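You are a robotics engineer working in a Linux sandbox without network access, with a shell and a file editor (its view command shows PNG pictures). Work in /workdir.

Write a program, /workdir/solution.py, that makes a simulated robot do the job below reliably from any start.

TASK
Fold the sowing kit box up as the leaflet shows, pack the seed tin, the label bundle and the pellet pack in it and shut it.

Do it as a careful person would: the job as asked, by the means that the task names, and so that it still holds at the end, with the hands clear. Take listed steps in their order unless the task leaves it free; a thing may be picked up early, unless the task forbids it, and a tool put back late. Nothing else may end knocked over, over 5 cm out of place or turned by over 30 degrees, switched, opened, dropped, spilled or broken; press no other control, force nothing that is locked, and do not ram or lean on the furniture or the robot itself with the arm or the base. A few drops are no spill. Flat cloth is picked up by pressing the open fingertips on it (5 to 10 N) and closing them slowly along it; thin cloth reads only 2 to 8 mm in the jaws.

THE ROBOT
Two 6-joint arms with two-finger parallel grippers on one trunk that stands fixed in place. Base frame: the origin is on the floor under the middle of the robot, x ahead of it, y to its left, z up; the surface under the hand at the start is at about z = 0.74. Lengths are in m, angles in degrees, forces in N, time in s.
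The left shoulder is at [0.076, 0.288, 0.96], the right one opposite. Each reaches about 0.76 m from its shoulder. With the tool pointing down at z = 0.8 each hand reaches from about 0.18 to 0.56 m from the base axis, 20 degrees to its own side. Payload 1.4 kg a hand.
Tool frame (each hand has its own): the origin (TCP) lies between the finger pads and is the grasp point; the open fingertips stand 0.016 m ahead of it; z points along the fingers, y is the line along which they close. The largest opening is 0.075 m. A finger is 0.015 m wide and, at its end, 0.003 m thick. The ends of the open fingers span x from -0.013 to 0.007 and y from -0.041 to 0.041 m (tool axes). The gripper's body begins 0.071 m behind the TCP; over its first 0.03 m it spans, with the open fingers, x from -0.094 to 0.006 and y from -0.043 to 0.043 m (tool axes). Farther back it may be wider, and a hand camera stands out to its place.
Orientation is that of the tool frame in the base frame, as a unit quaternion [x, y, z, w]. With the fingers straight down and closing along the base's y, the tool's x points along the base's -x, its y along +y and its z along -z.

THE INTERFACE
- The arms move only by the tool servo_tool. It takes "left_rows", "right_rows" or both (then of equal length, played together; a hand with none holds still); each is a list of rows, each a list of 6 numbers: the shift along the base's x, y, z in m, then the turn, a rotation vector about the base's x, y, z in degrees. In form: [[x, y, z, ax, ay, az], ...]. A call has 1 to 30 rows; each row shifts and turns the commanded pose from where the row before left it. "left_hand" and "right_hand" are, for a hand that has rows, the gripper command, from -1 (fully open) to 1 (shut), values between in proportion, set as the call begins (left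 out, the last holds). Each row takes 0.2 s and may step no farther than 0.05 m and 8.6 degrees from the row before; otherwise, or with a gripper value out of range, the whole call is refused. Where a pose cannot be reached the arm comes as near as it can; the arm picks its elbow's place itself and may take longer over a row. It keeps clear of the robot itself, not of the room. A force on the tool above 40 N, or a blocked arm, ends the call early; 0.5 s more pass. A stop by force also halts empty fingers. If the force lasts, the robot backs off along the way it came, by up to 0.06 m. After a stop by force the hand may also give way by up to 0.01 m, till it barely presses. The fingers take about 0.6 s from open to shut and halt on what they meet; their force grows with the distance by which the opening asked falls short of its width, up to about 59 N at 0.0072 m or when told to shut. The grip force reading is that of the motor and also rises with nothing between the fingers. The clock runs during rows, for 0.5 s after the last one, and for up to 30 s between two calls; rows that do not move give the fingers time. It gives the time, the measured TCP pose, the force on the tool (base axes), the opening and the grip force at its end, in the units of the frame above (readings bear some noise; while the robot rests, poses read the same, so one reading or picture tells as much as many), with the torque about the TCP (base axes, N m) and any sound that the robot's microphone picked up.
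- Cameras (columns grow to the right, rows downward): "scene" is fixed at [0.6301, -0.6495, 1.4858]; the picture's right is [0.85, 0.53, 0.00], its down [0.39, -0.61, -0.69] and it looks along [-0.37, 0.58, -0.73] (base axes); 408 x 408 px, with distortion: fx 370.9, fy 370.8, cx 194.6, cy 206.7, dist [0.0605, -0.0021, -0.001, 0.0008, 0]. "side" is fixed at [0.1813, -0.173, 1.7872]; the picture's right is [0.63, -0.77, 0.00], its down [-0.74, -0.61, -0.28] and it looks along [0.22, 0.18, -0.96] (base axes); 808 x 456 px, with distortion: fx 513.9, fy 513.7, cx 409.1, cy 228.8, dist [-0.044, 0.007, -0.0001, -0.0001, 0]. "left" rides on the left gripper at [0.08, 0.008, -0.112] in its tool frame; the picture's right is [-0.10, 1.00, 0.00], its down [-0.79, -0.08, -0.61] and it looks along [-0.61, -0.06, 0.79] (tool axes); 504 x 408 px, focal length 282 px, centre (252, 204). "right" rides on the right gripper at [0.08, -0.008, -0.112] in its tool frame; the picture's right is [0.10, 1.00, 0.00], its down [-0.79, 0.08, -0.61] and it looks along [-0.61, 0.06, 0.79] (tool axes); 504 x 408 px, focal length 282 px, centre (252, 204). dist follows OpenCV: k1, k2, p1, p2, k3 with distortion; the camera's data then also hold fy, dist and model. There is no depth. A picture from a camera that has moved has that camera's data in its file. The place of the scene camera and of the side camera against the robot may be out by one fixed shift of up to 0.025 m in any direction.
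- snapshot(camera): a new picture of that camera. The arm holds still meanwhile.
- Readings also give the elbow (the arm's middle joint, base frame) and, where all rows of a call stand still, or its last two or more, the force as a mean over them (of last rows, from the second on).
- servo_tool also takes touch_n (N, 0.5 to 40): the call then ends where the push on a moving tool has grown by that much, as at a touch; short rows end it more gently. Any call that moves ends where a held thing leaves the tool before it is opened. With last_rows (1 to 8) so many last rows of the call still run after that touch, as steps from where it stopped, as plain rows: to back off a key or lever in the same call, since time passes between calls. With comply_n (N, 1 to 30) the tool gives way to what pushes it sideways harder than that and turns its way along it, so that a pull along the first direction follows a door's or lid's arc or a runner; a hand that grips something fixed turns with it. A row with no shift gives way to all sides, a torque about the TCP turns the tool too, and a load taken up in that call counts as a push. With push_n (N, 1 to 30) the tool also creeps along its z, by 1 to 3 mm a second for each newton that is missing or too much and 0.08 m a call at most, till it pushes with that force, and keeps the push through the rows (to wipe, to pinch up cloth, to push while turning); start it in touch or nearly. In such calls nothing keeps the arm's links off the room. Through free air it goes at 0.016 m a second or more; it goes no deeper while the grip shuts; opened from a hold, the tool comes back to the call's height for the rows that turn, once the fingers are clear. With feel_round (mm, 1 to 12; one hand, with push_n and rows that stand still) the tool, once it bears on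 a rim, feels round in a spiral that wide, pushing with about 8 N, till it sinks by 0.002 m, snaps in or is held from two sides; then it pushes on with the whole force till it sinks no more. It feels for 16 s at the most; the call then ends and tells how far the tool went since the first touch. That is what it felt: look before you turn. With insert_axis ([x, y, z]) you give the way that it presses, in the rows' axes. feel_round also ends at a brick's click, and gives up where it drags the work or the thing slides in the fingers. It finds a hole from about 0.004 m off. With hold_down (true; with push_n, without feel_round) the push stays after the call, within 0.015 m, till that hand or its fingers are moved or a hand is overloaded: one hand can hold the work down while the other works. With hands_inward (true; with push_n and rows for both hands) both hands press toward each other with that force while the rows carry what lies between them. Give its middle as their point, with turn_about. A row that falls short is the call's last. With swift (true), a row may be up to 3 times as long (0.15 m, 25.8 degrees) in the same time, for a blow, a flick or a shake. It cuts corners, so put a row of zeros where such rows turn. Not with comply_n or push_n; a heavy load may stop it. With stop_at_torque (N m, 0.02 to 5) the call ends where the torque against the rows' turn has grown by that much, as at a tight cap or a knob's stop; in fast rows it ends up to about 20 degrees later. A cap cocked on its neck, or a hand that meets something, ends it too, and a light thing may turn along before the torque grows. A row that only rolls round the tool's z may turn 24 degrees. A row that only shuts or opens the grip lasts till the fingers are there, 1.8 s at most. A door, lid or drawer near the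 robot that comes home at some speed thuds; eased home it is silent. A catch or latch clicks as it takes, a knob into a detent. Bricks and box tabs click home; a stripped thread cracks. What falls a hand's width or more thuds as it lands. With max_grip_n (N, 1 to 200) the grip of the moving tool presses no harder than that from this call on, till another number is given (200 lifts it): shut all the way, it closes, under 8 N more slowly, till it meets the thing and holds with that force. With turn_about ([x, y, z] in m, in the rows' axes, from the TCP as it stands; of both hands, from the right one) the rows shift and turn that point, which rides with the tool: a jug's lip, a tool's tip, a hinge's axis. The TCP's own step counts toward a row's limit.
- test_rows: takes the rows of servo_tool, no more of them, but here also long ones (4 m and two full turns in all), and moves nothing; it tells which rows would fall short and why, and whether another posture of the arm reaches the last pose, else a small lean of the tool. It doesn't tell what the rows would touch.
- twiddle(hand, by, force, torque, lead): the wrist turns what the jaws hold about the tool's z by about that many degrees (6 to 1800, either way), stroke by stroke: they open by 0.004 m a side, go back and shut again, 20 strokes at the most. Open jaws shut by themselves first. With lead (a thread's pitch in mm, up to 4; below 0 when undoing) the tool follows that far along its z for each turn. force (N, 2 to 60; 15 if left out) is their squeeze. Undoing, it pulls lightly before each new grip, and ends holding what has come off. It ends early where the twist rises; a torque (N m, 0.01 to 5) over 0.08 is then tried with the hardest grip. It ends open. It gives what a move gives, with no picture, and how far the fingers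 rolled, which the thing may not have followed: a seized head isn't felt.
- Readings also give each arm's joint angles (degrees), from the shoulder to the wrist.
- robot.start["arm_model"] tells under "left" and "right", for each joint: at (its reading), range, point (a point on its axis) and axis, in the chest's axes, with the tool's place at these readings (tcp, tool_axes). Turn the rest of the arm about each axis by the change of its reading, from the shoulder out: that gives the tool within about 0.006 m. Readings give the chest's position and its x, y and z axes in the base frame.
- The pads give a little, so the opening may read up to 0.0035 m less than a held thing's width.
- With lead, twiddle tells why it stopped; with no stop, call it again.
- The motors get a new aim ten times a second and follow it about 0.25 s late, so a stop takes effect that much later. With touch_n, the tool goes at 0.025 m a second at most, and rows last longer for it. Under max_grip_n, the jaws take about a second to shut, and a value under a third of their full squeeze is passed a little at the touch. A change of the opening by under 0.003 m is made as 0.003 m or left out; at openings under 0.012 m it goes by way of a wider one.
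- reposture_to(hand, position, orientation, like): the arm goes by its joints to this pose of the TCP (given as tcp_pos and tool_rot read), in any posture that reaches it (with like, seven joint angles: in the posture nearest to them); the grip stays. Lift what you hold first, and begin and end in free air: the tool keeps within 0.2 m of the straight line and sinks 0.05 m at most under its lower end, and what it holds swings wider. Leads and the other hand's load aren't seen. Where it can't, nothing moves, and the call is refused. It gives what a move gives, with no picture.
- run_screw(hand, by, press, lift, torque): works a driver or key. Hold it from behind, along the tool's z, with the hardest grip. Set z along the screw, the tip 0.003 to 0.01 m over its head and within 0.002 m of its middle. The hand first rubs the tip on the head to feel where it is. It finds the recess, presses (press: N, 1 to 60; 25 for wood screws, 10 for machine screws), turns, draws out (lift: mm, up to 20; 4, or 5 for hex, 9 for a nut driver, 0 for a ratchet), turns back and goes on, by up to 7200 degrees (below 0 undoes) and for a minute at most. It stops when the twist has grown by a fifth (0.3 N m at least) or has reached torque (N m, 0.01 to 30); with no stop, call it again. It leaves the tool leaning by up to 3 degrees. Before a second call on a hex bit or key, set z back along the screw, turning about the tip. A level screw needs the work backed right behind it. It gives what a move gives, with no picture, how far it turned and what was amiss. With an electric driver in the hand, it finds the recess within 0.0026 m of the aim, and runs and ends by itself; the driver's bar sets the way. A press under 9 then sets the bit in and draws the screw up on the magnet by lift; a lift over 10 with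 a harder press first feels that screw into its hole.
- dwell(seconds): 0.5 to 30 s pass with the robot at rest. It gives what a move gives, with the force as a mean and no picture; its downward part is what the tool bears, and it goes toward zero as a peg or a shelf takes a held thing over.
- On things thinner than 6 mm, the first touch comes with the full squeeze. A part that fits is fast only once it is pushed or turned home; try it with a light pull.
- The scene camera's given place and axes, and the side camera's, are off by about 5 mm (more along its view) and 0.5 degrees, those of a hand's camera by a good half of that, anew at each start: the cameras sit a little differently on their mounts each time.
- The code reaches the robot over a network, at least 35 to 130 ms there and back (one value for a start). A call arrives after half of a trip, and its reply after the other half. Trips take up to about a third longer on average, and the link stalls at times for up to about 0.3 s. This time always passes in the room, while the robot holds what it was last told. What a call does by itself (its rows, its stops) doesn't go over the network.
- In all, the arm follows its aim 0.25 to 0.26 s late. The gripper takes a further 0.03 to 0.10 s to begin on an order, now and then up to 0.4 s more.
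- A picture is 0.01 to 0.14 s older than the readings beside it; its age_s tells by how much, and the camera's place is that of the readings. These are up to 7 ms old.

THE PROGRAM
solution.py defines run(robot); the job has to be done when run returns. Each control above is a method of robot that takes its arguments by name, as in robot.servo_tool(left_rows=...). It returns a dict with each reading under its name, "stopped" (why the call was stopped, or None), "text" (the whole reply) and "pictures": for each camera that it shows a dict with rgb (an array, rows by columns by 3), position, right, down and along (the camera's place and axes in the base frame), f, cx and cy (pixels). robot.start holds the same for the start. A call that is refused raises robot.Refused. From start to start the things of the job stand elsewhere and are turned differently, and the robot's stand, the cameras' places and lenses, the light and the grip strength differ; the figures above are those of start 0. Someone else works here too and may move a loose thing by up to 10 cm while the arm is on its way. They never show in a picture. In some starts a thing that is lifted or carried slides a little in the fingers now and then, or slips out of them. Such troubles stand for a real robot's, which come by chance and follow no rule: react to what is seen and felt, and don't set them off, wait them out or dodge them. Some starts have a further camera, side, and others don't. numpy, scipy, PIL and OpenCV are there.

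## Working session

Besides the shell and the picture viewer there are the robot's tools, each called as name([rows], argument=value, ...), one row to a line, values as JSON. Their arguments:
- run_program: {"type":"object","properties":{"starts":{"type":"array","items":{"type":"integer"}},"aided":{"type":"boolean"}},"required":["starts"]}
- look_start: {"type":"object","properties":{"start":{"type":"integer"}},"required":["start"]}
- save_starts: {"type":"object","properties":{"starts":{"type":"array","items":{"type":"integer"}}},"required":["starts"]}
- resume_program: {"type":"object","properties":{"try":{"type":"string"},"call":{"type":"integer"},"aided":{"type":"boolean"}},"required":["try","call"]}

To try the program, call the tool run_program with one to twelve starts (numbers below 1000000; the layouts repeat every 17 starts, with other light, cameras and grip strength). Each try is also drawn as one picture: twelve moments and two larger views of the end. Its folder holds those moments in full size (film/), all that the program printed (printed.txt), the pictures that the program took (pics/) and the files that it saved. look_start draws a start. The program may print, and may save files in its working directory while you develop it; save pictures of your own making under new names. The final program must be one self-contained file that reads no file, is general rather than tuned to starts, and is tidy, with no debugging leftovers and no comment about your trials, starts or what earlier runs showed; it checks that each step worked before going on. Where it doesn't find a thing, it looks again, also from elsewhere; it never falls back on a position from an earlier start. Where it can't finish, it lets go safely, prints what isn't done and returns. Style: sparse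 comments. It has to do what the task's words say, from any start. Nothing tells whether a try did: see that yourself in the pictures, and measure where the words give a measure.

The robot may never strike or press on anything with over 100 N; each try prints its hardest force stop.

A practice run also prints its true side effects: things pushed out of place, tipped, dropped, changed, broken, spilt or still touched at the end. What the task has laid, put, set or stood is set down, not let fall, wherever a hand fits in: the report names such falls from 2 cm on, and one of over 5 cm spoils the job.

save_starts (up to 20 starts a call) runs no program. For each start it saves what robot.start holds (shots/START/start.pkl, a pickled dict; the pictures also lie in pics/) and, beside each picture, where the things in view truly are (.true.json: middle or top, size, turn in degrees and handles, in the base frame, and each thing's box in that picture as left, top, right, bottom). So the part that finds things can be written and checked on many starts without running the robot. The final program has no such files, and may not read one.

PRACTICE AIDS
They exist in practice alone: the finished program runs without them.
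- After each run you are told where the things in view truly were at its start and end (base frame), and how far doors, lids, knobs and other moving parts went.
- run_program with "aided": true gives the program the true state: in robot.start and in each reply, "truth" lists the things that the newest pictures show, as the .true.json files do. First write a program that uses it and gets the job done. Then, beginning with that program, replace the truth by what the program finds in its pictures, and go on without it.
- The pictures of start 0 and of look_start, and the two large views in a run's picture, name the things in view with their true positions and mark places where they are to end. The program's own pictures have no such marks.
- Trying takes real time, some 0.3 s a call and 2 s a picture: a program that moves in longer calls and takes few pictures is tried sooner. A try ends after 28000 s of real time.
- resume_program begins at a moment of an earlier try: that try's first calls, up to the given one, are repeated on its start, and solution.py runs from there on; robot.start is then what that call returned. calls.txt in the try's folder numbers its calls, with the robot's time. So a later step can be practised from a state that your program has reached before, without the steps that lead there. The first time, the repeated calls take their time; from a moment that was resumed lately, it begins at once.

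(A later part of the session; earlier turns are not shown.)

```bash
cd /workdir; ./oe | sed 's/L\[[^]]*\] w0 f\[[^]]*\] R/R/' | cut -c1-170 | head -130
```

```text
== box 406 93 16.3
pair the left side 16.3
left side right 1 10 -0.04 -25 hold left [10.0 30.0 3.0] [0.19 0.64 0.74]
#2 R[-172 -446 244] w75 f[0 1 0]
#3 L[5 29 77] w0 f[0 1 0]
#4 L[5 29 15] w0 f[1 0 -1]
#5 L[4 32 3] w0 f[0 -1 -4]
#6 L[5 35 -1] w0 f[-1 0 -18]
#7 R[-102 -50 71] w60 f[1 1 1]
#8 R[-110 -36 65] w60 f[0 0 0]
#9 R[-108 -34 19] w60 f[0 -1 -1]
#10 R[-108 -34 13] w60 f[0 0 -1]
#11 R[-111 -35 5] w60 f[0 0 -6]
#12 R[-94 -36 7] w61 f[10 1 -2]
#13 R[-94 -36 8] w61 f[9 0 0] LS=1 box 406 93 16.8 | err [0 0 -1] slid [-6 0 0] ff [8.5 0 0.0] felt [8.4 0.4 -0.5]
#14 R[-94 -36 8] w61 f[9 1 0]  box 406 93 16.7 | err [1 0 4] slid [-5 0 0] ff [8.7 0 -0.2] felt [8.2 0.2 1.3]
#15 R[-94 -36 12] w61 f[8 0 1] LS=6 box 407 93 16.9 | err [0 1 4] slid [-5 0 0] ff [8.9 0 -0.4] felt [8.4 0.1 2.5]
#16 R[-53 -30 33] w60 f[-1 0 0] LS=0 box 408 93 17.1 | err [-41 -5 -8] slid [-5 0 0] ff [9.2 0 -0.7] felt [2.9 -0.2 3.4]
#17 R[-115 -33 66] w60 f[1 0 0]
== box 408 93 17.1
#19 R[-111 -32 19] w60 f[1 1 0]
#20 R[-110 -32 13] w60 f[0 -1 -1]
#21 R[-110 -32 12] w60 f[0 0 -1]
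#22 R[-114 -34 4] w60 f[0 -1 -7]
#23 R[-95 -35 7] w61 f[9 2 -2]  box 408 93 17.7
#24 R[-94 -35 7] w61 f[11 3 1] LS=1 | err [0 0 -1] slid [-5 0 0] ff [8.5 0 0.0] felt [8.3 0.4 -0.5]
#25 R[-94 -35 8] w61 f[10 2 1] LS=2 box 408 93 17.8 | err [0 0 3] slid [-5 0 0] ff [8.7 0 -0.2] felt [8.1 0.2 1.1]
#26 R[-93 -35 12] w61 f[9 0 2] LS=6 | err [0 1 3] slid [-4 0 0] ff [8.9 0 -0.4] felt [8.4 0.3 1.8]
#27 R[-92 -37 16] w61 f[8 1 3] LS=12 box 409 93 18.1 | err [-2 3 4] slid [-5 0 0] ff [9.2 0 -0.7] felt [8.4 0.3 3.1]
#28 R[-91 -36 22] w61 f[8 2 2] LS=18 box 410 93 18.3 | err [-2 3 3] slid [-4 0 0] ff [9.5 0 -1.0] felt [8.5 0.4 3.6]
#29 R[-33 -23 50] w60 f[-2 0 0] LS=5 box 410 93 18.8 | err [-59 -13 -14] slid [-5 0 0] ff [9.7 0 -1.6] felt [1.7 -0.2 3.0]
#30 R[-118 -31 81] w60 f[-1 -1 1]
== box 410 93 18.8 LS=5
#32 R[-112 -28 20] w60 f[1 -1 0]
#33 R[-112 -28 14] w60 f[0 1 -1]
#34 R[-116 -30 5] w60 f[0 2 -5]
#35 R[-95 -31 7] w61 f[6 0 -3] LS=3
#36 R[-95 -31 7] w61 f[8 0 0] LS=4 | err [0 0 -1] slid [-4 0 0] ff [7.5 0 -0.6] felt [7 0.2 -0.8]
#37 R[-95 -31 11] w61 f[8 0 0] LS=9 | err [2 0 2] slid [-2 -1 0] ff [7.2 0 -0.7] felt [6.8 0.2 -0.1]
#38 R[-94 -31 14] w61 f[6 0 1] LS=14 | err [3 0 5] slid [-3 -1 0] ff [6.6 0 -0.5] felt [6.6 -0.3 2.3]
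#39 R[-91 -32 23] w61 f[6 -1 3] LS=24 | err [3 0 3] slid [-2 -1 0] ff [6.2 0 -0.1] felt [6.4 -0.4 3.5]
#40 R[-87 -32 32] w61 f[6 0 2] LS=37 | err [3 0 -1] slid [-1 -1 0] ff [5 0 0.5] felt [5.3 -0.4 3.7]
#41 R[-58 -30 52] w60 f[2 2 -1] LS=19 | err [-21 -4 -12] slid [-1 -1 0] ff [3.9 0 1.3] felt [1.3 -0.2 2.4]
#42 R[-55 -30 55] w48 f[-2 0 1] | err [-21 -3 -9] slid [1 -1 0] ff [3.6 0 2.2] felt [0 0 0.6]
#43 R[-67 -31 50] w48 f[3 2 -1] | err [-8 -1 -5] slid [1 -1 0] ff [3.6 0 2.2] felt [-0.1 0.1 -0.6]
#44 R[-117 -30 85] w60 f[0 1 -1]
== box 410 93 18.8 LS=19
#46 R[-109 -25 24] w60 f[0 0 -1]
#47 R[-109 -26 18] w60 f[-1 -1 0]
#48 R[-95 -26 12] w60 f[7 1 -2] LS=12 | err [-9 -1 -2] slid [-2 0 0] ff [6.2 0 -2.2] felt [5.2 0.2 -2.3]
#49 R[-95 -26 13] w60 f[5 -1 0] LS=14 | err [-5 -2 4] slid [-1 -1 0] ff [5.6 0 -1.8] felt [4.1 -0.1 -0.9]
#50 R[-93 -27 20] w60 f[5 0 0] LS=24 | err [-4 -2 1] slid [0 -1 0] ff [4.7 0 -1.0] felt [4 -0.2 -1.3]
#51 R[-92 -27 23] w60 f[3 -1 0] LS=28 | err [-2 -2 3] slid [0 -1 0] ff [3.9 0 0.2] felt [3.6 -0.7 0.3]
#52 R[-90 -27 31] w54 f[4 0 0] LS=39 | err [0 -1 2] slid [0 -1 0] ff [3.4 0 2.1] felt [3.8 -1.1 1.7]
#53 R[-88 -27 38] w44 f[3 -2 0] LS=48 box 410 93 19.0 | err [2 -1 1] slid [-1 -1 0] ff [4 0 2.0] felt [5 -1.3 1.3]
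#54 R[-58 -28 52] w34 f[1 -4 2] LS=96 | err [-25 -3 -8] slid [-3 0 0] ff [6.1 0 1.6] felt [3.9 -1.1 1.2]
#55 R[-62 -28 52] w24 f[1 -3 0] LS=99 | err [-16 -3 -8] slid [-1 -1 0] ff [6.8 0 0.2] felt [2.3 -0.7 0.3]
#56 R[-62 -29 48] w24 f[2 -1 -2] | err [-6 -3 -5] slid [0 -1 0] ff [7.3 0 -1.3] felt [2.5 -0.9 -2.0]
#57 R[-63 -32 41] w24 f[4 -1 -2] LS=100 | err [2 0 0] slid [0 -1 0] ff [7.3 0 -3.1] felt [3.6 -1 -4.5]
#58 R[-68 -37 30] w24 f[4 -1 -3] LS=94 | err [13 6 8] slid [0 -1 0] ff [7 0 -4.9] felt [4.8 -1 -5.9]
#59 R[-71 -43 9] w24 f[4 1 -1] LS=68 | err [22 13 23] slid [0 -1 0] ff [6.1 0 -6.8] felt [3.5 -0.3 -2.2]
#60 R[-70 -44 8] w24 f[5 -1 -4] LS=69 | err [27 13 17] slid [1 -1 0] ff [4.8 0 -8.4] felt [4.1 0.2 -2.9]
#61 R[-69 -43 7] w25 f[6 0 -8] LS=70 | err [29 12 10] slid [0 -1 0] ff [3 0 -9.8] felt [7.1 0.9 -7.9]
#62 R[-68 -44 8] w25 f[12 3 -10] | err [25 13 10] slid [-2 -1 0] ff [3 0 -9.8] felt [11.1 1.7 -10.2]
#63 R[-82 -29 80] w40 f[0 -1 0] LS=54
== box 410 93 19.0 LS=54
#65 R[-96 -27 48] w53 f[0 0 -1]
#66 R[-95 -27 41] w53 f[2 1 0]
#67 R[-87 -27 35] w53 f[2 1 0] | err [0 -1 -1] slid [2 -1 0] ff [0.1 0 -0.1] felt [0.2 0 -0.8]
#68 R[-81 -27 39] w44 f[-1 -1 0] LS=60 | err [-3 -2 0] slid [1 -1 0] ff [1.2 0 0.6] felt [1.3 -0.2 0.5]
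#69 R[-73 -27 44] w35 f[1 -1 0] LS=75 | err [-6 -1 0] slid [1 0 0] ff [2.6 0 0.7] felt [1.4 -0.4 1.6]
#70 R[-67 -28 46] w26 f[1 -1 1] LS=89 | err [-10 -4 -2] slid [0 -1 0] ff [5.1 0 0.4] felt [2.6 -0.6 2.1]
#71 R[-65 -28 46] w24 f[1 -1 1] LS=94 | err [-7 -4 -2] slid [-1 -1 0] ff [6.7 0 -0.8] felt [3.1 -0.9 1.5]
#72 R[-61 -28 46] w24 f[3 -1 -1] LS=101 | err [-4 -3 -3] slid [0 -1 0] ff [7.4 0 -2.3] felt [3.9 -1.1 -0.6]
#73 R[-55 -28 44] w23 f[2 -1 -3] LS=112 | err [-3 -4 -4] slid [0 -1 0] ff [7.2 0 -3.9] felt [3.7 -1.3 -2.9]
#74 R[-52 -30 39] w23 f[3 0 -5] LS=123 | err [0 -2 -2] slid [0 -1 0] ff [6.7 0 -5.6] felt [3.2 -1.5 -5.0]
#75 R[-49 -32 31] w23 f[2 -2 -6] LS=135 LFE=-1 LBE=-1 | err [3 0 1] slid [1 -1 0] ff [5.9 0 -7.1] felt [2.5 -1.6 -6.7]
#76 R[-49 -31 29] w23 f[4 0 -11] LS=138 LFE=-6 LBE=-6 | err [6 -1 -4] slid [1 -1 0] ff [4.6 0 -8.6] felt [4.4 -1.1 -12.2]
#77 R[-47 -31 25] w23 f[5 -2 -15] LS=143 LFE=-18 LBE=-18 | err [8 -1 -7] slid [1 -1 0] ff [3 0 -9.8] felt [6.6 -1 -18.5]
#78 R[-45 -31 23] w23 f[7 -1 -17] LS=148 LFE=-30 LBE=-30 | err [3 0 -5] slid [-2 0 0] ff [3 0 -9.8] felt [8.3 -0.6 -20.0]
#79 R[-82 -26 80] w40 f[0 0 0] LS=82 LFE=-13 LBE=-13
== box 410 93 19.0 LS=82 LFE=-13 LBE=-13
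== box 410 93 19.0 LS=82 LFE=-13 LBE=-13
pair the right side 8.0
right side left 1 20 -0.04 -6 hold right [-10.0 -30.0 3.0] [-0.16 -0.47 0.87]
#82 L[2 34 75] w0 f[2 0 -1]  box 410 94 19.0
#83 L[53 286 243] w0 f[0 0 0]
#84 R[-10 -24 78] w0 f[0 -1 -1]
#85 R[-10 -24 16] w0 f[0 0 0]
#86 R[-12 -25 14] w0 f[-1 0 -1]
#87 R[-16 -26 4] w0 f[1 0 -4]
#88 R[-18 -26 1] w0 f[0 0 -13]
#89 L[109 34 67] w60 f[1 -1 -1]
#90 L[110 33 21] w60 f[1 0 0] R[-18 -26 1] w0 f[0 0 -13]
#91 L[109 34 15] w60 f[1 1 0]
#92 L[105 37 5] w60 f[0 0 -5] R[-18 -26 1] w0 f[0 1 -13]
#93 L[94 37 5] w61 f[-8 -2 -2] R[-16 -29 2] w0 f[5 0 -14]
#94 L[95 37 5] w61 f[-6 -2 0] R[-15 -29 2] w0 f[6 0 -14]  box 409 94 19.2 | err [0 -1 -1] slid [2 -3 0] ff [-8.5 0 0] felt [-8.1 -0.3 -0.6]
#95 L[95 38 6] w61 f[-9 -1 0] R[-14 -29 2] w0 f[5 2 -12] RS=1 box 407 93 20.8 | err [2 -4 4] slid [2 -3 0] ff [-8.7 0 -0.2] felt [-8.2 -0.6 0.4]
#96 L[95 39 11] w61 f[-10 -1 2] R[-12 -29 2] w0 f[6 0 -12] FW=1 RS=6 box 402 91 23.2 | err [7 -10 6] slid [0 -4 0] ff [-9.1 0 -0.5] felt [-8.1 -1.2 1.0]
#97 L[30 37 20] w60 f[-1 1 0] R[-10 -29 2] w0 f[6 2 -14] RS=0 box 398 89 25.8 | err [77 -4 8] slid [-1 -4 0] ff [-9.4 0 -0.9] felt [-0.6 -0.7 -1.6]
#98 L[128 20 52] w60 f[1 -1 0] R[-13 -26 1] w0 f[1 0 -12]  box 398 89 25.9
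== box 398 89 25.9 FW=1 LS=82 LFE=-13 LBE=-13
#100 L[123 20 21] w60 f[0 1 -1] R[-13 -26 1] w0 f[1 0 -13]
#101 L[123 19 15] w60 f[-3 1 0]
#102 L[121 19 12] w60 f[0 1 0]
#103 L[117 21 5] w60 f[1 -2 -4] R[-13 -26 1] w0 f[1 1 -14]
#104 L[95 27 6] w61 f[-6 -2 -5] R[-10 -29 2] w0 f[7 1 -14]
#105 L[95 33 5] w61 f[-9 0 -1] R[-10 -29 2] w0 f[7 0 -14] | err [1 -7 0] slid [-2 -4 0] ff [-8.5 0 0] felt [-7.9 -1.3 -1.2]
#106 L[68 31 12] w61 f[-4 1 -1] R[-8 -29 2] w0 f[5 0 -13]  box 394 88 28.1 | err [32 -2 2] slid [-3 -4 0] ff [-8.7 0 -0.2] felt [-4.4 -0.6 -3.2]
#107 L[126 12 47] w60 f[-3 3 1] R[-11 -27 1] w0 f[1 0 -14]
== box 394 88 28.1 FW=1 LS=82 LFE=-13 LBE=-13
#109 L[124 10 21] w60 f[0 -2 -2] R[-10 -27 1] w0 f[1 -1 -12]
#110 L[125 10 16] w60 f[1 0 0]
#111 L[124 12 13] w60 f[-1 0 0]
#112 L[120 15 5] w60 f[-1 0 -6] R[-10 -27 1] w0 f[0 -1 -13]
#113 L[96 20 8] w61 f[-8 1 -5] R[-8 -29 2] w0 f[5 0 -12]
#114 L[95 29 6] w61 f[-10 0 -1] R[-8 -29 2] w0 f[7 1 -14] | err [2 -9 0] slid [-3 -5 0] ff [-8.5 0 0.0] felt [-7.9 -1.5 -1.4]
#115 L[61 25 12] w60 f[-5 1 -4] R[-8 -29 2] w0 f[5 1 -13]  box 394 88 28.3 | err [36 2 1] slid [-3 -4 0] ff [-8.7 0 -0.2] felt [-3.8 -0.5 -3.8]
#116 L[127 12 47] w60 f[2 -2 0] R[-11 -26 1] w0 f[0 0 -14]  box 394 88 28.2
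== box 394 88 28.2 FW=1 LS=82 LFE=-13 LBE=-13
#118 L[126 12 21] w60 f[0 0 0] R[-11 -26 1] w0 f[1 0 -13]
#119 L[126 12 15] w60 f[-1 0 -1]
#120 L[126 12 13] w60 f[0 0 0]
#121 L[124 13 10] w60 f[-1 0 0]
#122 L[121 15 5] w60 f[-1 1 -6] R[-11 -26 1] w0 f[1 1 -13]
#123 L[96 21 8] w61 f[-9 2 -6] R[-9 -29 2] w0 f[5 -1 -13]  box 394 88 28.7
#124 L[96 29 6] w61 f[-8 0 0] R[-9 -29 2] w0 f[6 0 -15]  box 394 88 28.8 | err [2 -9 0] slid [-3 -4 0] ff [-8.5 0 0.0] felt [-7.4 -1.6 -1.6]
#125 L[47 31 13] w60 f[-1 1 -3] R[-9 -29 2] w0 f[7 1 -14] | err [50 -1 2] slid [-3 -4 0] ff [-8.7 0 -0.2] felt [-2.4 -0.7 -4.6]
#126 L[125 12 47] w60 f[2 -2 0] R[-11 -27 1] w0 f[0 1 -12]
```

```bash
cd /workdir; sed -n '1,225p' dev/old_pincer.py | grep -v "^$" | sed -n '/def ratchet/,$p' | head -130; grep -v "^      " runs/019_start0/out.txt | cut -c1-120 | head -64
```

```text
== box 406 93 16.3 
#2 R[-172 -445 244] w75 f[-0 1 -0]
ratchet left side left -1 -20 0 45
#3 L[-107 -4 74] w67 f[-1 2 0] 
#4 L[-106 -6 11] w67 f[1 -0 -1] 
#5 L[-107 -4 10] w67 f[-1 -0 -1] 
#6 L[-107 -5 10] w67 f[-0 0 -1] 
#7 L[-109 -3 6] w67 f[-1 -3 -6] 
#8 L[-114 3 2] w67 f[-2 0 -22]  box 406 93 16.2
#9 L[-108 4 2] w52 f[0 1 -21]  box 403 92 16.9
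#10 L[-107 4 2] w52 f[1 0 -23] 
#11 L[-107 4 2] w52 f[1 -0 -22] 
  shut 52.5 expected 54.8
#12 L[-96 3 18] w43 f[3 1 -22] LS=47 box 403 92 16.7
#13 L[-106 2 29] w66 f[-0 -0 -5] LS=18
#14 L[-112 5 13] w66 f[0 -1 0]  box 404 92 16.7
#15 L[-113 3 11] w66 f[-0 -0 -0] 
#16 L[-114 4 7] w66 f[1 -1 -4] 
#17 L[-116 7 4] w66 f[1 -1 -20] 
#18 L[-106 5 4] w47 f[-0 0 -20]  box 402 92 16.1
#19 L[-106 5 4] w47 f[-0 -1 -18] 
#20 L[-106 5 4] w47 f[0 1 -19] 
  shut 47.0 expected 52.9
#21 L[-95 6 18] w42 f[3 -1 -18] LS=64
#22 L[-105 5 29] w66 f[-0 1 -4] LS=30
#23 L[-112 6 14] w66 f[-2 1 1]  box 404 92 16.1
#24 L[-111 5 14] w66 f[-0 1 -0] 
#25 L[-111 6 13] w66 f[-0 -0 1] 
#26 L[-113 10 6] w66 f[1 -3 -4] 
#27 L[-115 13 5] w66 f[1 1 -18] 
#28 L[-105 12 4] w42 f[2 -0 -17]  box 402 91 16.0
#29 L[-104 13 5] w41 f[0 0 -18] 
#30 L[-104 13 5] w41 f[-0 0 -17] 
  shut 41.1 expected 49.3
#31 L[-92 13 16] w38 f[1 -1 -18] LS=78
#32 L[-104 13 29] w67 f[0 1 -4] LS=37 box 403 91 16.1
#33 L[-110 15 13] w67 f[-1 1 0]  box 404 91 15.9
#34 L[-109 14 12] w67 f[0 -2 -1] 
#35 L[-110 14 12] w67 f[-0 0 0] 
#36 L[-111 13 12] w67 f[-1 0 1] 
#37 L[-114 15 6] w67 f[1 -1 -4] 
#38 L[-115 19 4] w67 f[0 1 -18] 
#39 L[-102 17 4] w41 f[0 -1 -20]  box 402 90 15.1
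#40 L[-100 18 4] w30 f[-0 -1 -17] LS=52 box 402 90 15.2
#41 L[-89 17 4] w9 f[-0 -1 -18] LS=78 box 400 91 16.0
#42 L[-87 17 4] w3 f[-2 0 -15] LS=84 box 400 91 16.1
#43 L[-86 17 4] w3 f[-1 -1 -16]  box 399 91 16.1
  shut 3.3 expected 45.8
#44 L[-116 15 6] w67 f[1 -1 -6] LS=44 box 400 91 16.1
#45 L[-109 17 13] w67 f[0 -1 1]  box 399 91 16.1
#46 L[-111 16 16] w67 f[-1 1 -0] 
#47 L[-102 16 17] w28 f[1 -1 -1] LS=43 box 421 100 17.9
#48 L[-96 15 27] w10 f[1 -4 -11] LS=68 box 423 100 18.2
#49 L[-85 15 29] w2 f[0 -0 -9] LS=86 box 421 94 16.9
#50 L[-85 15 29] w2 f[0 0 -9] 
#51 L[-85 17 28] w2 f[0 -4 -12]  box 421 93 16.9
#52 L[-76 17 26] w2 f[-1 -2 -14] LS=106
   wrench [-0.09 0.00 0.14]
#53 L[-71 17 24] w2 f[-2 -2 -14] LS=116
   wrench [0.48 1.03 -0.40]
#54 L[-68 17 21] w2 f[-3 -3 -14] LS=126
   wrench [-0.42 -0.46 0.48]
#55 L[-65 18 18] w2 f[-7 1 -12] LS=137 LFE=-1 LBE=-1 box 416 91 16.8
   wrench [-0.21 -0.41 0.47]
```

```bash
cd /workdir; grep -n "def " dev/old_pincer.py; sed -n '1,125p' dev/old_pincer.py | cut -c1-200
```

```text
8:def astride(out, roll, lean, flip):
15:def grid(*values):
19:def leaning(azimuth, tilt, spin):
24:def low_corner(R):
31:    def __init__(self, arms, hand, box, name, spot, flip, lean, top):
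40:    def inside(self, inset):
43:    def pad(self, width, share=1.0):
46:    def axes(self, roll):
49:    def reach(self, inset, roll, width):
53:    def at(self, place, roll, width, press=0.0, share=1.0):
57:    def anchor(self):
60:    def move(self, path, width=None, **options):
64:    def pin(self, inset, roll, width, press, share=1.0):
71:    def stroke(self, angle):
95:    def sweep_pose(self, inset, angle):
106:    def sweep(self, inset, angle, bend):
118:    def leave(self):
123:    def __init__(self, robot):
129:    def rooms(self, hand, q, width, box=None, skip=(), tip=0.012):
143:    def room(self, hand, q, width, box=None, skip=(), other=None, tip=0.012):
149:    def choose(self, options, what):
162:    def travel(self, hand, goal, width=None):
168:        def lifted(q, height):
183:    def park(self, hand):
187:    def plan_pincer(self, name, spots, sweeps):
206:    def fold_flat(self, name, spots, sweeps):


PARK = {'left': vec(15, 0, 100, 60, 0, 0), 'right': vec(-15, 0, 100, 60, 0, 0)}
NOSE = vec(0.0015, 0, TIP)
CORNERS = np.array([NOSE + (x, y, 0) for x in (-0.0055, 0.0055) for y in (-0.003, 0.003)])


def astride(out, roll, lean, flip):
    """Tool axes with the jaws across a crease: rolled about it and leant along it."""
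    along = np.cross(out, EZ)
    z = -EZ * cosd(lean) + along * sind(lean)
    return rot(along, roll) @ np.c_[np.cross(flip * out, z), flip * out, z]


def grid(*values):
    return np.array(list(itertools.product(*values)), float).T


def leaning(azimuth, tilt, spin):
    """Tool axes with the fingers down and the hand leant toward an azimuth."""
    return rot(EZ, azimuth) @ rot(EY, tilt) @ rot(EZ, spin - azimuth) @ DOWN


def low_corner(R):
    return 0.0015 + np.clip(-R[2, 0] * 0.05, -0.0055, 0.0055)


class Pincer:
    """One hand astride a crease: the inner fingertip pins the card to the table while the outer finger folds the flap."""

    def __init__(self, arms, hand, box, name, spot, flip, lean, top):
        _, crease, out, _ = PANELS[name]
        self.arms, self.hand, self.flip, self.lean, self.spot, self.top = arms, hand, flip, lean, spot, top
        self.length = reach_of(name)
        self.upright = box.axes @ astride(out, 0, lean, flip)
        self.outward = box.axes @ out
        self.axis = np.cross(self.outward, EZ)
        self.crease = box.world(crease + spot * np.cross(out, EZ) + vec(0, 0, CARD / 2))

    def inside(self, inset):
        return self.crease - inset * self.outward

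    def pad(self, width, share=1.0):
        return vec(low_corner(self.upright), -self.flip * (width / 2 + 0.001) * (2 * share - 1), TIP)

    def axes(self, roll):
        return rot(self.axis, roll) @ self.upright

    def reach(self, inset, roll, width):
        R = self.axes(roll)
        return ik(self.hand, self.inside(inset) - R @ self.pad(width), R)

    def at(self, place, roll, width, press=0.0, share=1.0):
        R, point = self.axes(roll), self.pad(width, share)
        return pressing(self.hand, place + R @ (point - self.pad(width)), R, point, press)

    def anchor(self):
        return self.arms.point(self.hand, self.pad(self.arms.width(self.hand)))

    def move(self, path, width=None, **options):
        if not self.arms.move(self.hand, path, width, **options):
            raise Trouble('an arm was stopped')

    def pin(self, inset, roll, width, press, share=1.0):
        place = self.inside(inset)
        lead = self.arms.settle(self.hand, place + 0.008 * EZ, self.axes(roll), self.pad(width))
        self.move(self.at(place + lead, roll, width, 2), step=0.004)
        self.move(self.at(np.r_[self.anchor()[:2], place[2]], roll, width, press, share), step=0.012)
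        return self.anchor()

    def stroke(self, angle):
        """Rolls the flap up by its edge. Returns where it then rests, or None once it has come upright between the jaws."""
        arms, hand, top, flat = self.arms, self.hand, self.top, angle < 5
        width, inset = self.length + 0.019, 0.009
        press, squeeze, share = (19, 14, 0.8) if flat else (17, 11, 1)
        roll = -np.degrees(CARD / width) if flat else 2
        place = self.pin(inset, roll, width, press, 0.6 if flat else 1)
        if flat:
            roll = rotvec(arms.pose(hand)[1] @ self.upright.T) @ self.axis
        self.move(self.at(place, roll, self.length * cosd(angle) + inset, press, share), 0, step=0.002, max_grip_n=squeeze)
        held = arms.jaws(hand, 0, squeeze, wait=2)
        say('  shut', round(held * 1e3, 1), 'roll', round(roll, 1))
        place = self.anchor()
        if held < 0.02:
            self.crease[:2] = (place + 0.003 * self.outward)[:2]
            return None
        rolls = np.linspace(roll, top, 20)
        self.move([self.at(place, a, held - 0.007 * a / top, 17) for a in rolls[1:]])
        place = self.anchor()
        self.move(self.at(place, top, width, 5), width, step=0.003, max_grip_n=200)
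        self.crease[:2] = (self.anchor() + 0.003 * self.outward)[:2]
        self.move([self.at(self.inside(inset) + 0.01 * EZ, a, width) for a in rolls[::-2]])
        return 0.7 * (angle + top - 22)

    def sweep_pose(self, inset, angle):
        """Roll and opening at which the outer finger bears on the flap at this angle."""
        roll = np.interp(angle, (45, 70, 100, 135), (2, 0.3 * self.top, 0.62 * self.top, min(self.top, 45)))
        if inset > 0.035:
            roll = np.interp(angle, (70, 130, 150, 175), (2, min(self.top, 42), min(self.top, 42), 30))
        jaw, along, normal = vec(-cosd(roll), sind(roll)), vec(-cosd(angle), sind(angle)), vec(-sind(angle), -cosd(angle))
        anchor = vec(inset - 0.001, CARD / 2)
        if angle < 90 + roll:
            return roll, (self.length * along + normal * CARD / 2 - anchor) @ jaw
        return roll, (CARD / 2 - anchor @ normal) / (jaw @ normal)

    def sweep(self, inset, angle, bend):
        """Pins the card well inside the crease and shuts the jaws over the flap, which bends past upright."""
        self.move(self.at(self.inside(inset) + 0.008 * EZ, 2, WIDE), WIDE, step=0.004, max_grip_n=200)
        place = self.pin(inset, 2, WIDE, 18)
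        poses = [self.sweep_pose(inset, a) for a in np.linspace(angle, bend, int((bend - angle) / 11) + 1)]
        for roll, width in poses:
            self.move(self.at(place, roll, width, 18), width - 0.002, turn=4, max_grip_n=30)
        for roll, width in poses[-3::-2]:
            self.move(self.at(place, roll, width + 0.004, 14), width + 0.004, max_grip_n=200)
        self.move(self.at(place, 2, WIDE, 8), WIDE, step=0.008)
        self.crease[:2] = (self.anchor() + inset * self.outward)[:2]

    def leave(self):
        self.move([self.at(self.anchor() + h * EZ, 2, WIDE) for h in (0.005, 0.07)], step=0.02)


class Job:
    def __init__(self, robot):
        self.arms = Arms(robot)
        self.box = None
```

```bash
cd /workdir; for r in runs/01[5-9]* runs/02[0-9]* runs/03[0-2]*; do [ -f $r/out.txt ] && { echo "-- $r"; grep -A2 -E "^  shut|^ratchet|^pincer" $r/out.txt | grep -E "shut|ratchet|pincer|=" | sed -E 's/^#[0-9]+ [LR]\[[^]]*\] w[0-9]+ f\[[^]]*\]//; s/box.*//' | tr '\n' '|' | tr -s ' ' | cut -c1-520; echo; }; done; sed -n '187,225p' dev/old_pincer.py | cut -c1-200
```

```text
-- runs/015_start0

-- runs/017_start0
ratchet left side left -1 -20 0 45| shut 49.6 expected 52.8| LS=47| LS=27| shut 42.9 expected 49.9| BW=0 LS=48 | LS=29| shut 44.0 expected 41.6| FW=0 LS=63| LS=43| shut 40.7 expected 28.8| LS=78| LS=59| shut 2.2 expected 12.8|ratchet right side left 1 0 -0.03 52| BW=0 LS=59 | shut 52.5 expected 52.8| RS=53 | LS=58 RS=23 | shut 41.4 expected 47.3| RS=72| RS=51| shut 3.0 expected 32.2| RS=85|

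-- runs/018_start0

-- runs/019_start0
ratchet left side left -1 -20 0 45| shut 52.5 expected 54.8| LS=47 | LS=18| shut 47.0 expected 52.9| LS=64| LS=30| shut 41.1 expected 49.3| LS=78| LS=37 | shut 3.3 expected 45.8| LS=44 |ratchet right side left 1 0 -0.03 52| shut 52.5 expected 54.8| RS=54 | RS=23| shut 47.4 expected 51.5| FW=1 RS=78 | RS=38| shut 7.8 expected 45.6| RS=45 |

-- runs/020_start0

-- runs/021_start0

-- runs/022_start0

-- runs/022_start4

-- runs/023_start0
ratchet inner wall left -1 -20 0 55| shut 47.0 expected 49.8| WT=1 IW=6| WT=5 IW=10|ratchet left side left -1 -20 0.03 42| shut 57.0 expected 62.0| LS=6| LS=14| shut 44.0 expected 62.0| LS=26| LS=32| shut 44.0 expected 62.0| LS=40| LS=46| shut 3.3 expected 53.4| LS=92| LS=97|ratchet right side left 1 0 -0.03 47| shut 59.2 expected 62.0| RS=7| RS=16|

-- runs/024_start0
ratchet left side left -1 -20 0.03 42| shut 49.2 expected 62.0| LS=8| LS=17| shut 46.6 expected 62.0| LS=28| LS=36| shut 42.5 expected 62.0| LS=40| LS=50 | shut 14.4 expected 53.4| LS=93 | LS=100|ratchet right side left 1 0 0 47| shut 61.4 expected 62.0| FW=1 WT=0 | shut 41.4 expected 62.0|

-- runs/025_start0
ratchet left side left -1 -10 0.03 42| shut 54.8 expected 57.8 8.0| LS=45 | shut 48.5 expected 56.9 0.0| shut 52.5 expected 56.9 7.9| FW=0 LS=55 | shut 49.6 expected 54.8 12.5| FW=1 WT=0 LS=63 | shut 48.8 expected 52.8 11.1| LS=71| shut 47.4 expected 51.4 8.3| LS=76 | shut 46.2 expected 50.4 9.3| LS=81|

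-- runs/026_start0
ratchet left side left -1 -20 -0.03 -15 47| shut 51.4 expected 51.8 12.1| LS=50 | shut 44.0 expected 49.1 9.2| LS=60 | shut 42.2 expected 44.8 13.6| LS=77|ratchet right side left 1 0 -0.03 0 56| shut 54.4 expected 51.8 11.3| FW=0 LS=70 RS=14 | shut 44.8 expected 51.8 16.2| RS=34 | shut 45.1 expected 51.8 4.7| WT=0 RS=82| shut 44.8 expected 51.8 5.1| RS=84 | shut 44.4 expected 51.8 4.7| RS=85| shut 44.8 expected 51.8 0.0| RS=84|

-- runs/027_start0
ratchet left side left -1 -20 -0.03 -15 47| shut 55.1 expected 60.8 11.9| LS=18| shut 60.7 expected 60.8 0.1| shut 62.2 expected 60.8 0.1| shut 65.9 expected 60.8 0.0| shut 62.5 expected 60.8 0.0| shut 52.2 expected 60.8 0.1| LS=34 |

-- runs/028_start0
ratchet inner wall right -1 -20 0.02 0 48| shut 45.9 expected 49.8| WT=6 IW=42 LS=74 LFE=87 | WT=-1 IW=14 LS=73 LFE=75 RS=64 RBE=75 |

-- runs/029_start0
pincer left side left -1 -20 -0.03 42| shut 52.9 roll -1.8| LS=10 |

-- runs/030_start0
pincer left side left -1 -20 -0.03 42| shut 54.0 roll -1.9| LS=6 | shut 47.7 roll 2| LS=46 | LS=18 | shut 47.4 roll 2| LS=60 | LS=28 | shut 44.8 roll 2| LS=71 | LS=33| shut 44.4 roll 2| LS=79| LS=38 | shut 2.2 roll 2| LS=44 |

-- runs/031_start0

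-- runs/032_start0

    def plan_pincer(self, name, spots, sweeps):
        _, crease, out, _ = PANELS[name]
        box, length = self.box, reach_of(name)
        parked = {h: arm_spheres(OTHER[h], PARK[OTHER[h]], WIDE) for h in HANDS}
        options = []
        for hand, flip, lean, spot, top in itertools.product(HANDS, (1, -1), range(-30, 31, 10), spots, (54, 48, 42, 36)):
            pincer = Pincer(self.arms, hand, box, name, spot, flip, lean, top)
            poses = [(0.008, roll, length + 0.018) for roll in np.linspace(-4, top + 2, 4)]
            poses += [(inset, *pincer.sweep_pose(inset, a)) for inset, bend in sweeps for a in (80, 110, bend)]
            q, margin = map(np.array, zip(*[pincer.reach(*pose) for pose in poses]))
            if margin.min() > 2:
                pressed = vec(*[pincer.at(pincer.inside(d), roll, w, 20) for d, roll, w in poses])
                margin = min(margin.min(), joint_room(pressed).min() + 3, 500 * trunk_gap(arm_spheres(hand, pressed, WIDE)).min())
                weak = max(18 - most_press(hand, q[0], NOSE), 0)
                cost = 0.25 * abs(lean) + 30 * abs(spot - spots[0]) + 2 * weak + (54 - top) ** 2 / 40
                keywords = dict(width=[w for _, _, w in poses], box=box, skip=box.flat() + [name], other=parked[hand])
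                options.append((cost, hand, q, margin, keywords, pincer))
        return self.choose(options, 'the ' + name)

    def fold_flat(self, name, spots, sweeps):
        """Folds a flap that lies on the table: one fingertip holds the card down, the other carries the edge over."""
        pincer = self.plan_pincer(name, spots, sweeps)
        say('pincer', name, pincer.hand, pincer.flip, pincer.lean, pincer.spot, pincer.top)
        self.park(OTHER[pincer.hand])
        width = pincer.length + 0.019
        self.travel(pincer.hand, pincer.at(pincer.inside(0.009) + 0.07 * EZ, 0, width), width)
        angle = self.box.angles[name]
        for _ in range(6):
            angle = pincer.stroke(angle)
            if angle is None:
                break
        else:
            raise Trouble(f'the {name} did not fold')
        angle = 44
        for inset, bend in sweeps:
            pincer.sweep(inset, angle, bend)
            angle = rest_after(bend)
        pincer.leave()
        self.box.angles[name] = angle
```

```bash
cd /workdir; sed -n '/def ratchet/,/def stances/p' runs/028_start0/solution.py | head -52 | cut -c1-210; grep -n -B12 -A14 "  shut" runs/028_start0/out.txt | cut -c1-140 | head -34; tail -42 runs/028_start0/out.txt | grep -v "err" | cut -c1-190
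```

```text
    def ratchet(self, name, spots, lift_only=False):
        """Folds a flap that lies on the table: one fingertip holds the card down, the other carries the edge over."""
        arms, box = self.arms, self.box
        _, crease, out, _ = PANELS[name]
        length = reach_of(name)
        spans = ((0, 55, 0), (0, 48, 3)) if lift_only else ((-15, 52, 0), (-8, 52, 1), (-15, 47, 2), (0, 56, 3), (-20, 42, 5))
        hand, flip, lean, spot, low, top = self.plan_ratchet(name, spots, spans)
        say('ratchet', name, hand, flip, lean, spot, low, top)
        self.park(OTHER[hand])
        upright = box.axes @ astride(out, 0, lean, flip)
        outward = box.axes @ out
        axis = np.cross(outward, EZ)
        nose = vec(low_corner(upright), 0, TIP)

        def pad(width, share=1.0):
            return nose - flip * (width / 2 + 0.001) * (2 * share - 1) * EY

        def at(place, R, width, press=0.0, share=1.0):
            return pressing(hand, place + R @ (pad(width, share) - pad(width)), R, pad(width, share), press)

        def anchor():
            return arms.point(hand, pad(arms.width(hand)))

        inset = 0.0035 if lift_only else 0.009
        place = box.world(crease + spot * np.cross(out, EZ) - inset * out + vec(0, 0, CARD / 2))
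        width = length + inset + 0.01
        self.travel(hand, at(place + 0.07 * EZ, upright, width), width)
        for _ in range(6):
            angle = box.angles[name]
            span = length * cosd(angle) + inset
            flat = angle < 5
            R = rot(axis, -np.degrees(CARD / width) if flat else 2) @ upright
            press, squeeze = (21, 16) if flat else (18, 12)
            lead = self.settle(hand, place + 0.008 * EZ, R, pad(width))
            arms.move(hand, at(place + lead, R, width, 2), step=0.004)
            arms.move(hand, at(np.r_[anchor()[:2], place[2]], R, width, press, 0.6 if flat else 1), step=0.012)
            place = anchor()
            if flat:
                R = arms.pose(hand)[1]
            arms.move(hand, at(place, R, span, press, 0.8 if flat else 1), 0, step=0.002, max_grip_n=squeeze)
            held = arms.jaws(hand, 0, squeeze, wait=2)
            say('  shut', round(held * 1e3, 1), 'expected', round(span * 1e3, 1))
            place, rolls = anchor(), np.linspace(0, top + 3, 20)
            if held < 0.02:
                break
            arms.move(hand, [at(place, rot(axis, a) @ R, held - 0.007 * a / top, press) for a in rolls[1:]])
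            box.angles[name] = 0.7 * (angle + top - 22)
            place = anchor()
            arms.move(hand, at(place, rot(axis, rolls[-1]) @ R, width, 5), width, step=0.003, max_grip_n=200)
            place = np.r_[(anchor() - 0.006 * outward)[:2], TABLE + CARD]
            arms.move(hand, [at(place + 0.01 * EZ, rot(axis, a) @ R, width) for a in rolls[::-2]])
            if lift_only:
1-== box 404 86 15.1 LS=58 LBE=78 RS=63 RBE=76
2-ratchet inner wall right -1 -20 0.02 0 48
3-#2 R[-18 -157 76] w60 f[-0 -0 0]
4-#3 R[-16 -157 14] w60 f[-2 0 -0] 
5-#4 R[-16 -159 11] w60 f[0 0 -0] 
6-#5 R[-15 -158 12] w60 f[-1 1 0] 
7-#6 R[-18 -160 2] w60 f[3 -1 -3] 
8-#7 R[-21 -160 -0] w60 f[-0 -1 -17] 
9-#8 R[-22 -153 -0] w46 f[-1 1 -16] IW=1 RFE=72 box 405 83 15.1
10-#9 R[-22 -153 -0] w46 f[-0 1 -17] 
11-#10 R[-22 -153 -0] w46 f[-1 1 -18] 
12:  shut 45.9 expected 49.8
13-#11 R[-18 -143 22] w36 f[-3 2 -22] WT=6 IW=42 LS=74 LFE=87 box 388 89 23.0
14-#12 R[-16 -149 29] w59 f[0 2 -4] WT=-1 IW=14 LS=73 LFE=75 RS=64 RBE=75 box 386 89 23.8
15-#13 R[-18 -154 13] w59 f[-2 0 0] LS=72
16-#14 R[-19 -153 71] w59 f[-0 -0 1] 
17-== box 386 89 23.8 WT=-1 IW=14 LS=72 LFE=75 LBE=78 RS=64 RFE=72 RBE=75
18-pair the left side 17.4
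19-left side right 270.0 42.0 90.0 0.0 hold left [30.0 40.0 3.0] [0.18 0.18 0.97]
20-#16 R[-209 -422 244] w59 f[-0 -0 -0]  box 386 89 23.9
21-#17 L[30 36 76] w0 f[1 -1 1]  box 386 89 23.8
22-#18 L[30 36 16] w0 f[-0 -1 0] 
23-#19 L[29 35 13] w0 f[-0 -1 -0] 
24-#20 L[29 35 4] w0 f[-1 0 -3] 
25-#21 L[31 36 1] w0 f[1 -1 -19] 
26-#22 R[-121 1 79] w0 f[-0 -1 -1] 
#60 L[-4 48 3] w0 f[-0 2 -13] R[6 -152 21] w40 f[2 1 -0] WT=1 IW=18
#61 L[-4 48 3] w0 f[1 1 -14] R[7 -148 33] w40 f[1 0 1] FW=5 WT=4 IW=23
#62 L[-5 48 3] w0 f[-1 2 -15] R[7 -142 45] w40 f[1 1 1] FW=10 WT=6 IW=27
#63 L[-4 48 3] w0 f[-1 1 -12] R[8 -135 55] w40 f[1 1 1] FW=14 WT=9 IW=31
#64 L[-4 48 3] w0 f[-0 1 -13] R[8 -127 64] w40 f[2 1 2] FW=19 WT=10 IW=33
#65 L[-4 48 3] w0 f[0 0 -15] R[8 -114 77] w40 f[-0 2 -0] FW=30 WT=11 IW=35
#66 L[-4 48 3] w0 f[-0 0 -14] R[8 -103 83] w40 f[3 3 -0] FW=36 WT=12 IW=38
#67 L[-4 48 3] w0 f[0 1 -12] R[8 -95 87] w40 f[-4 4 -2] FW=40 WT=13 IW=40 RS=78 RFE=73
#68 L[-4 48 3] w0 f[-0 1 -14] R[7 -82 91] w40 f[2 3 -2] FW=49 WT=14 IW=42 RS=76 RFE=76
#69 L[-4 48 3] w0 f[0 0 -14] R[7 -71 92] w40 f[1 3 -3] FW=58 WT=13 LS=72 LFE=77 RS=75 RFE=78 box 386 89 23.8
#70 L[-4 48 3] w0 f[-1 1 -14] R[6 -61 92] w40 f[-0 2 -4] FW=67 WT=11 IW=39 LS=70 LFE=80 RS=74 RFE=82
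#71 L[-4 48 3] w0 f[0 2 -13] R[6 -48 92] w40 f[2 2 -4] FW=76 LS=69 LFE=84 RFE=85
#72 L[-4 48 3] w0 f[1 1 -14] R[6 -37 86] w40 f[-3 1 -5] FW=87 IW=40 LFE=93 RFE=90
#73 L[-5 48 3] w0 f[-1 1 -14] R[6 -31 82] w40 f[0 -0 -5] FW=92 WT=12 IW=41 LS=70 LFE=100 RFE=97
#74 L[-4 49 3] w0 f[1 2 -14] R[6 -28 77] w40 f[0 -0 -7] FW=93 WT=14 IW=48 LS=72 LFE=104 RS=75 RFE=100
#75 L[-4 48 3] w0 f[-1 2 -14] R[6 -24 72] w40 f[3 1 -9] FW=95 IW=57 LS=74 LFE=109 RFE=109
#76 L[-6 47 3] w0 f[-2 2 -15] R[6 -24 71] w40 f[0 1 -12] IW=58 RS=74
#77 L[-4 48 3] w0 f[-1 3 -13] R[5 -23 69] w40 f[1 1 -14] IW=60 LS=75 LFE=110 RS=75 RFE=110
#78 L[-6 47 3] w0 f[-2 2 -14] R[5 -23 67] w39 f[4 3 -20] IW=62 LFE=111
#79 L[-6 47 3] w0 f[-1 -0 -14] R[5 -23 67] w39 f[2 2 -20] IW=64 LS=76 RS=76 RFE=111
#80 R[4 -123 115] w40 f[-3 -1 -1] FW=53 WT=2 IW=34 LS=73 LFE=75 RFE=77
== box 386 89 23.8 FW=53 WT=2 IW=34 LS=73 LFE=75 LBE=78 RS=76 RFE=77 RBE=75
```

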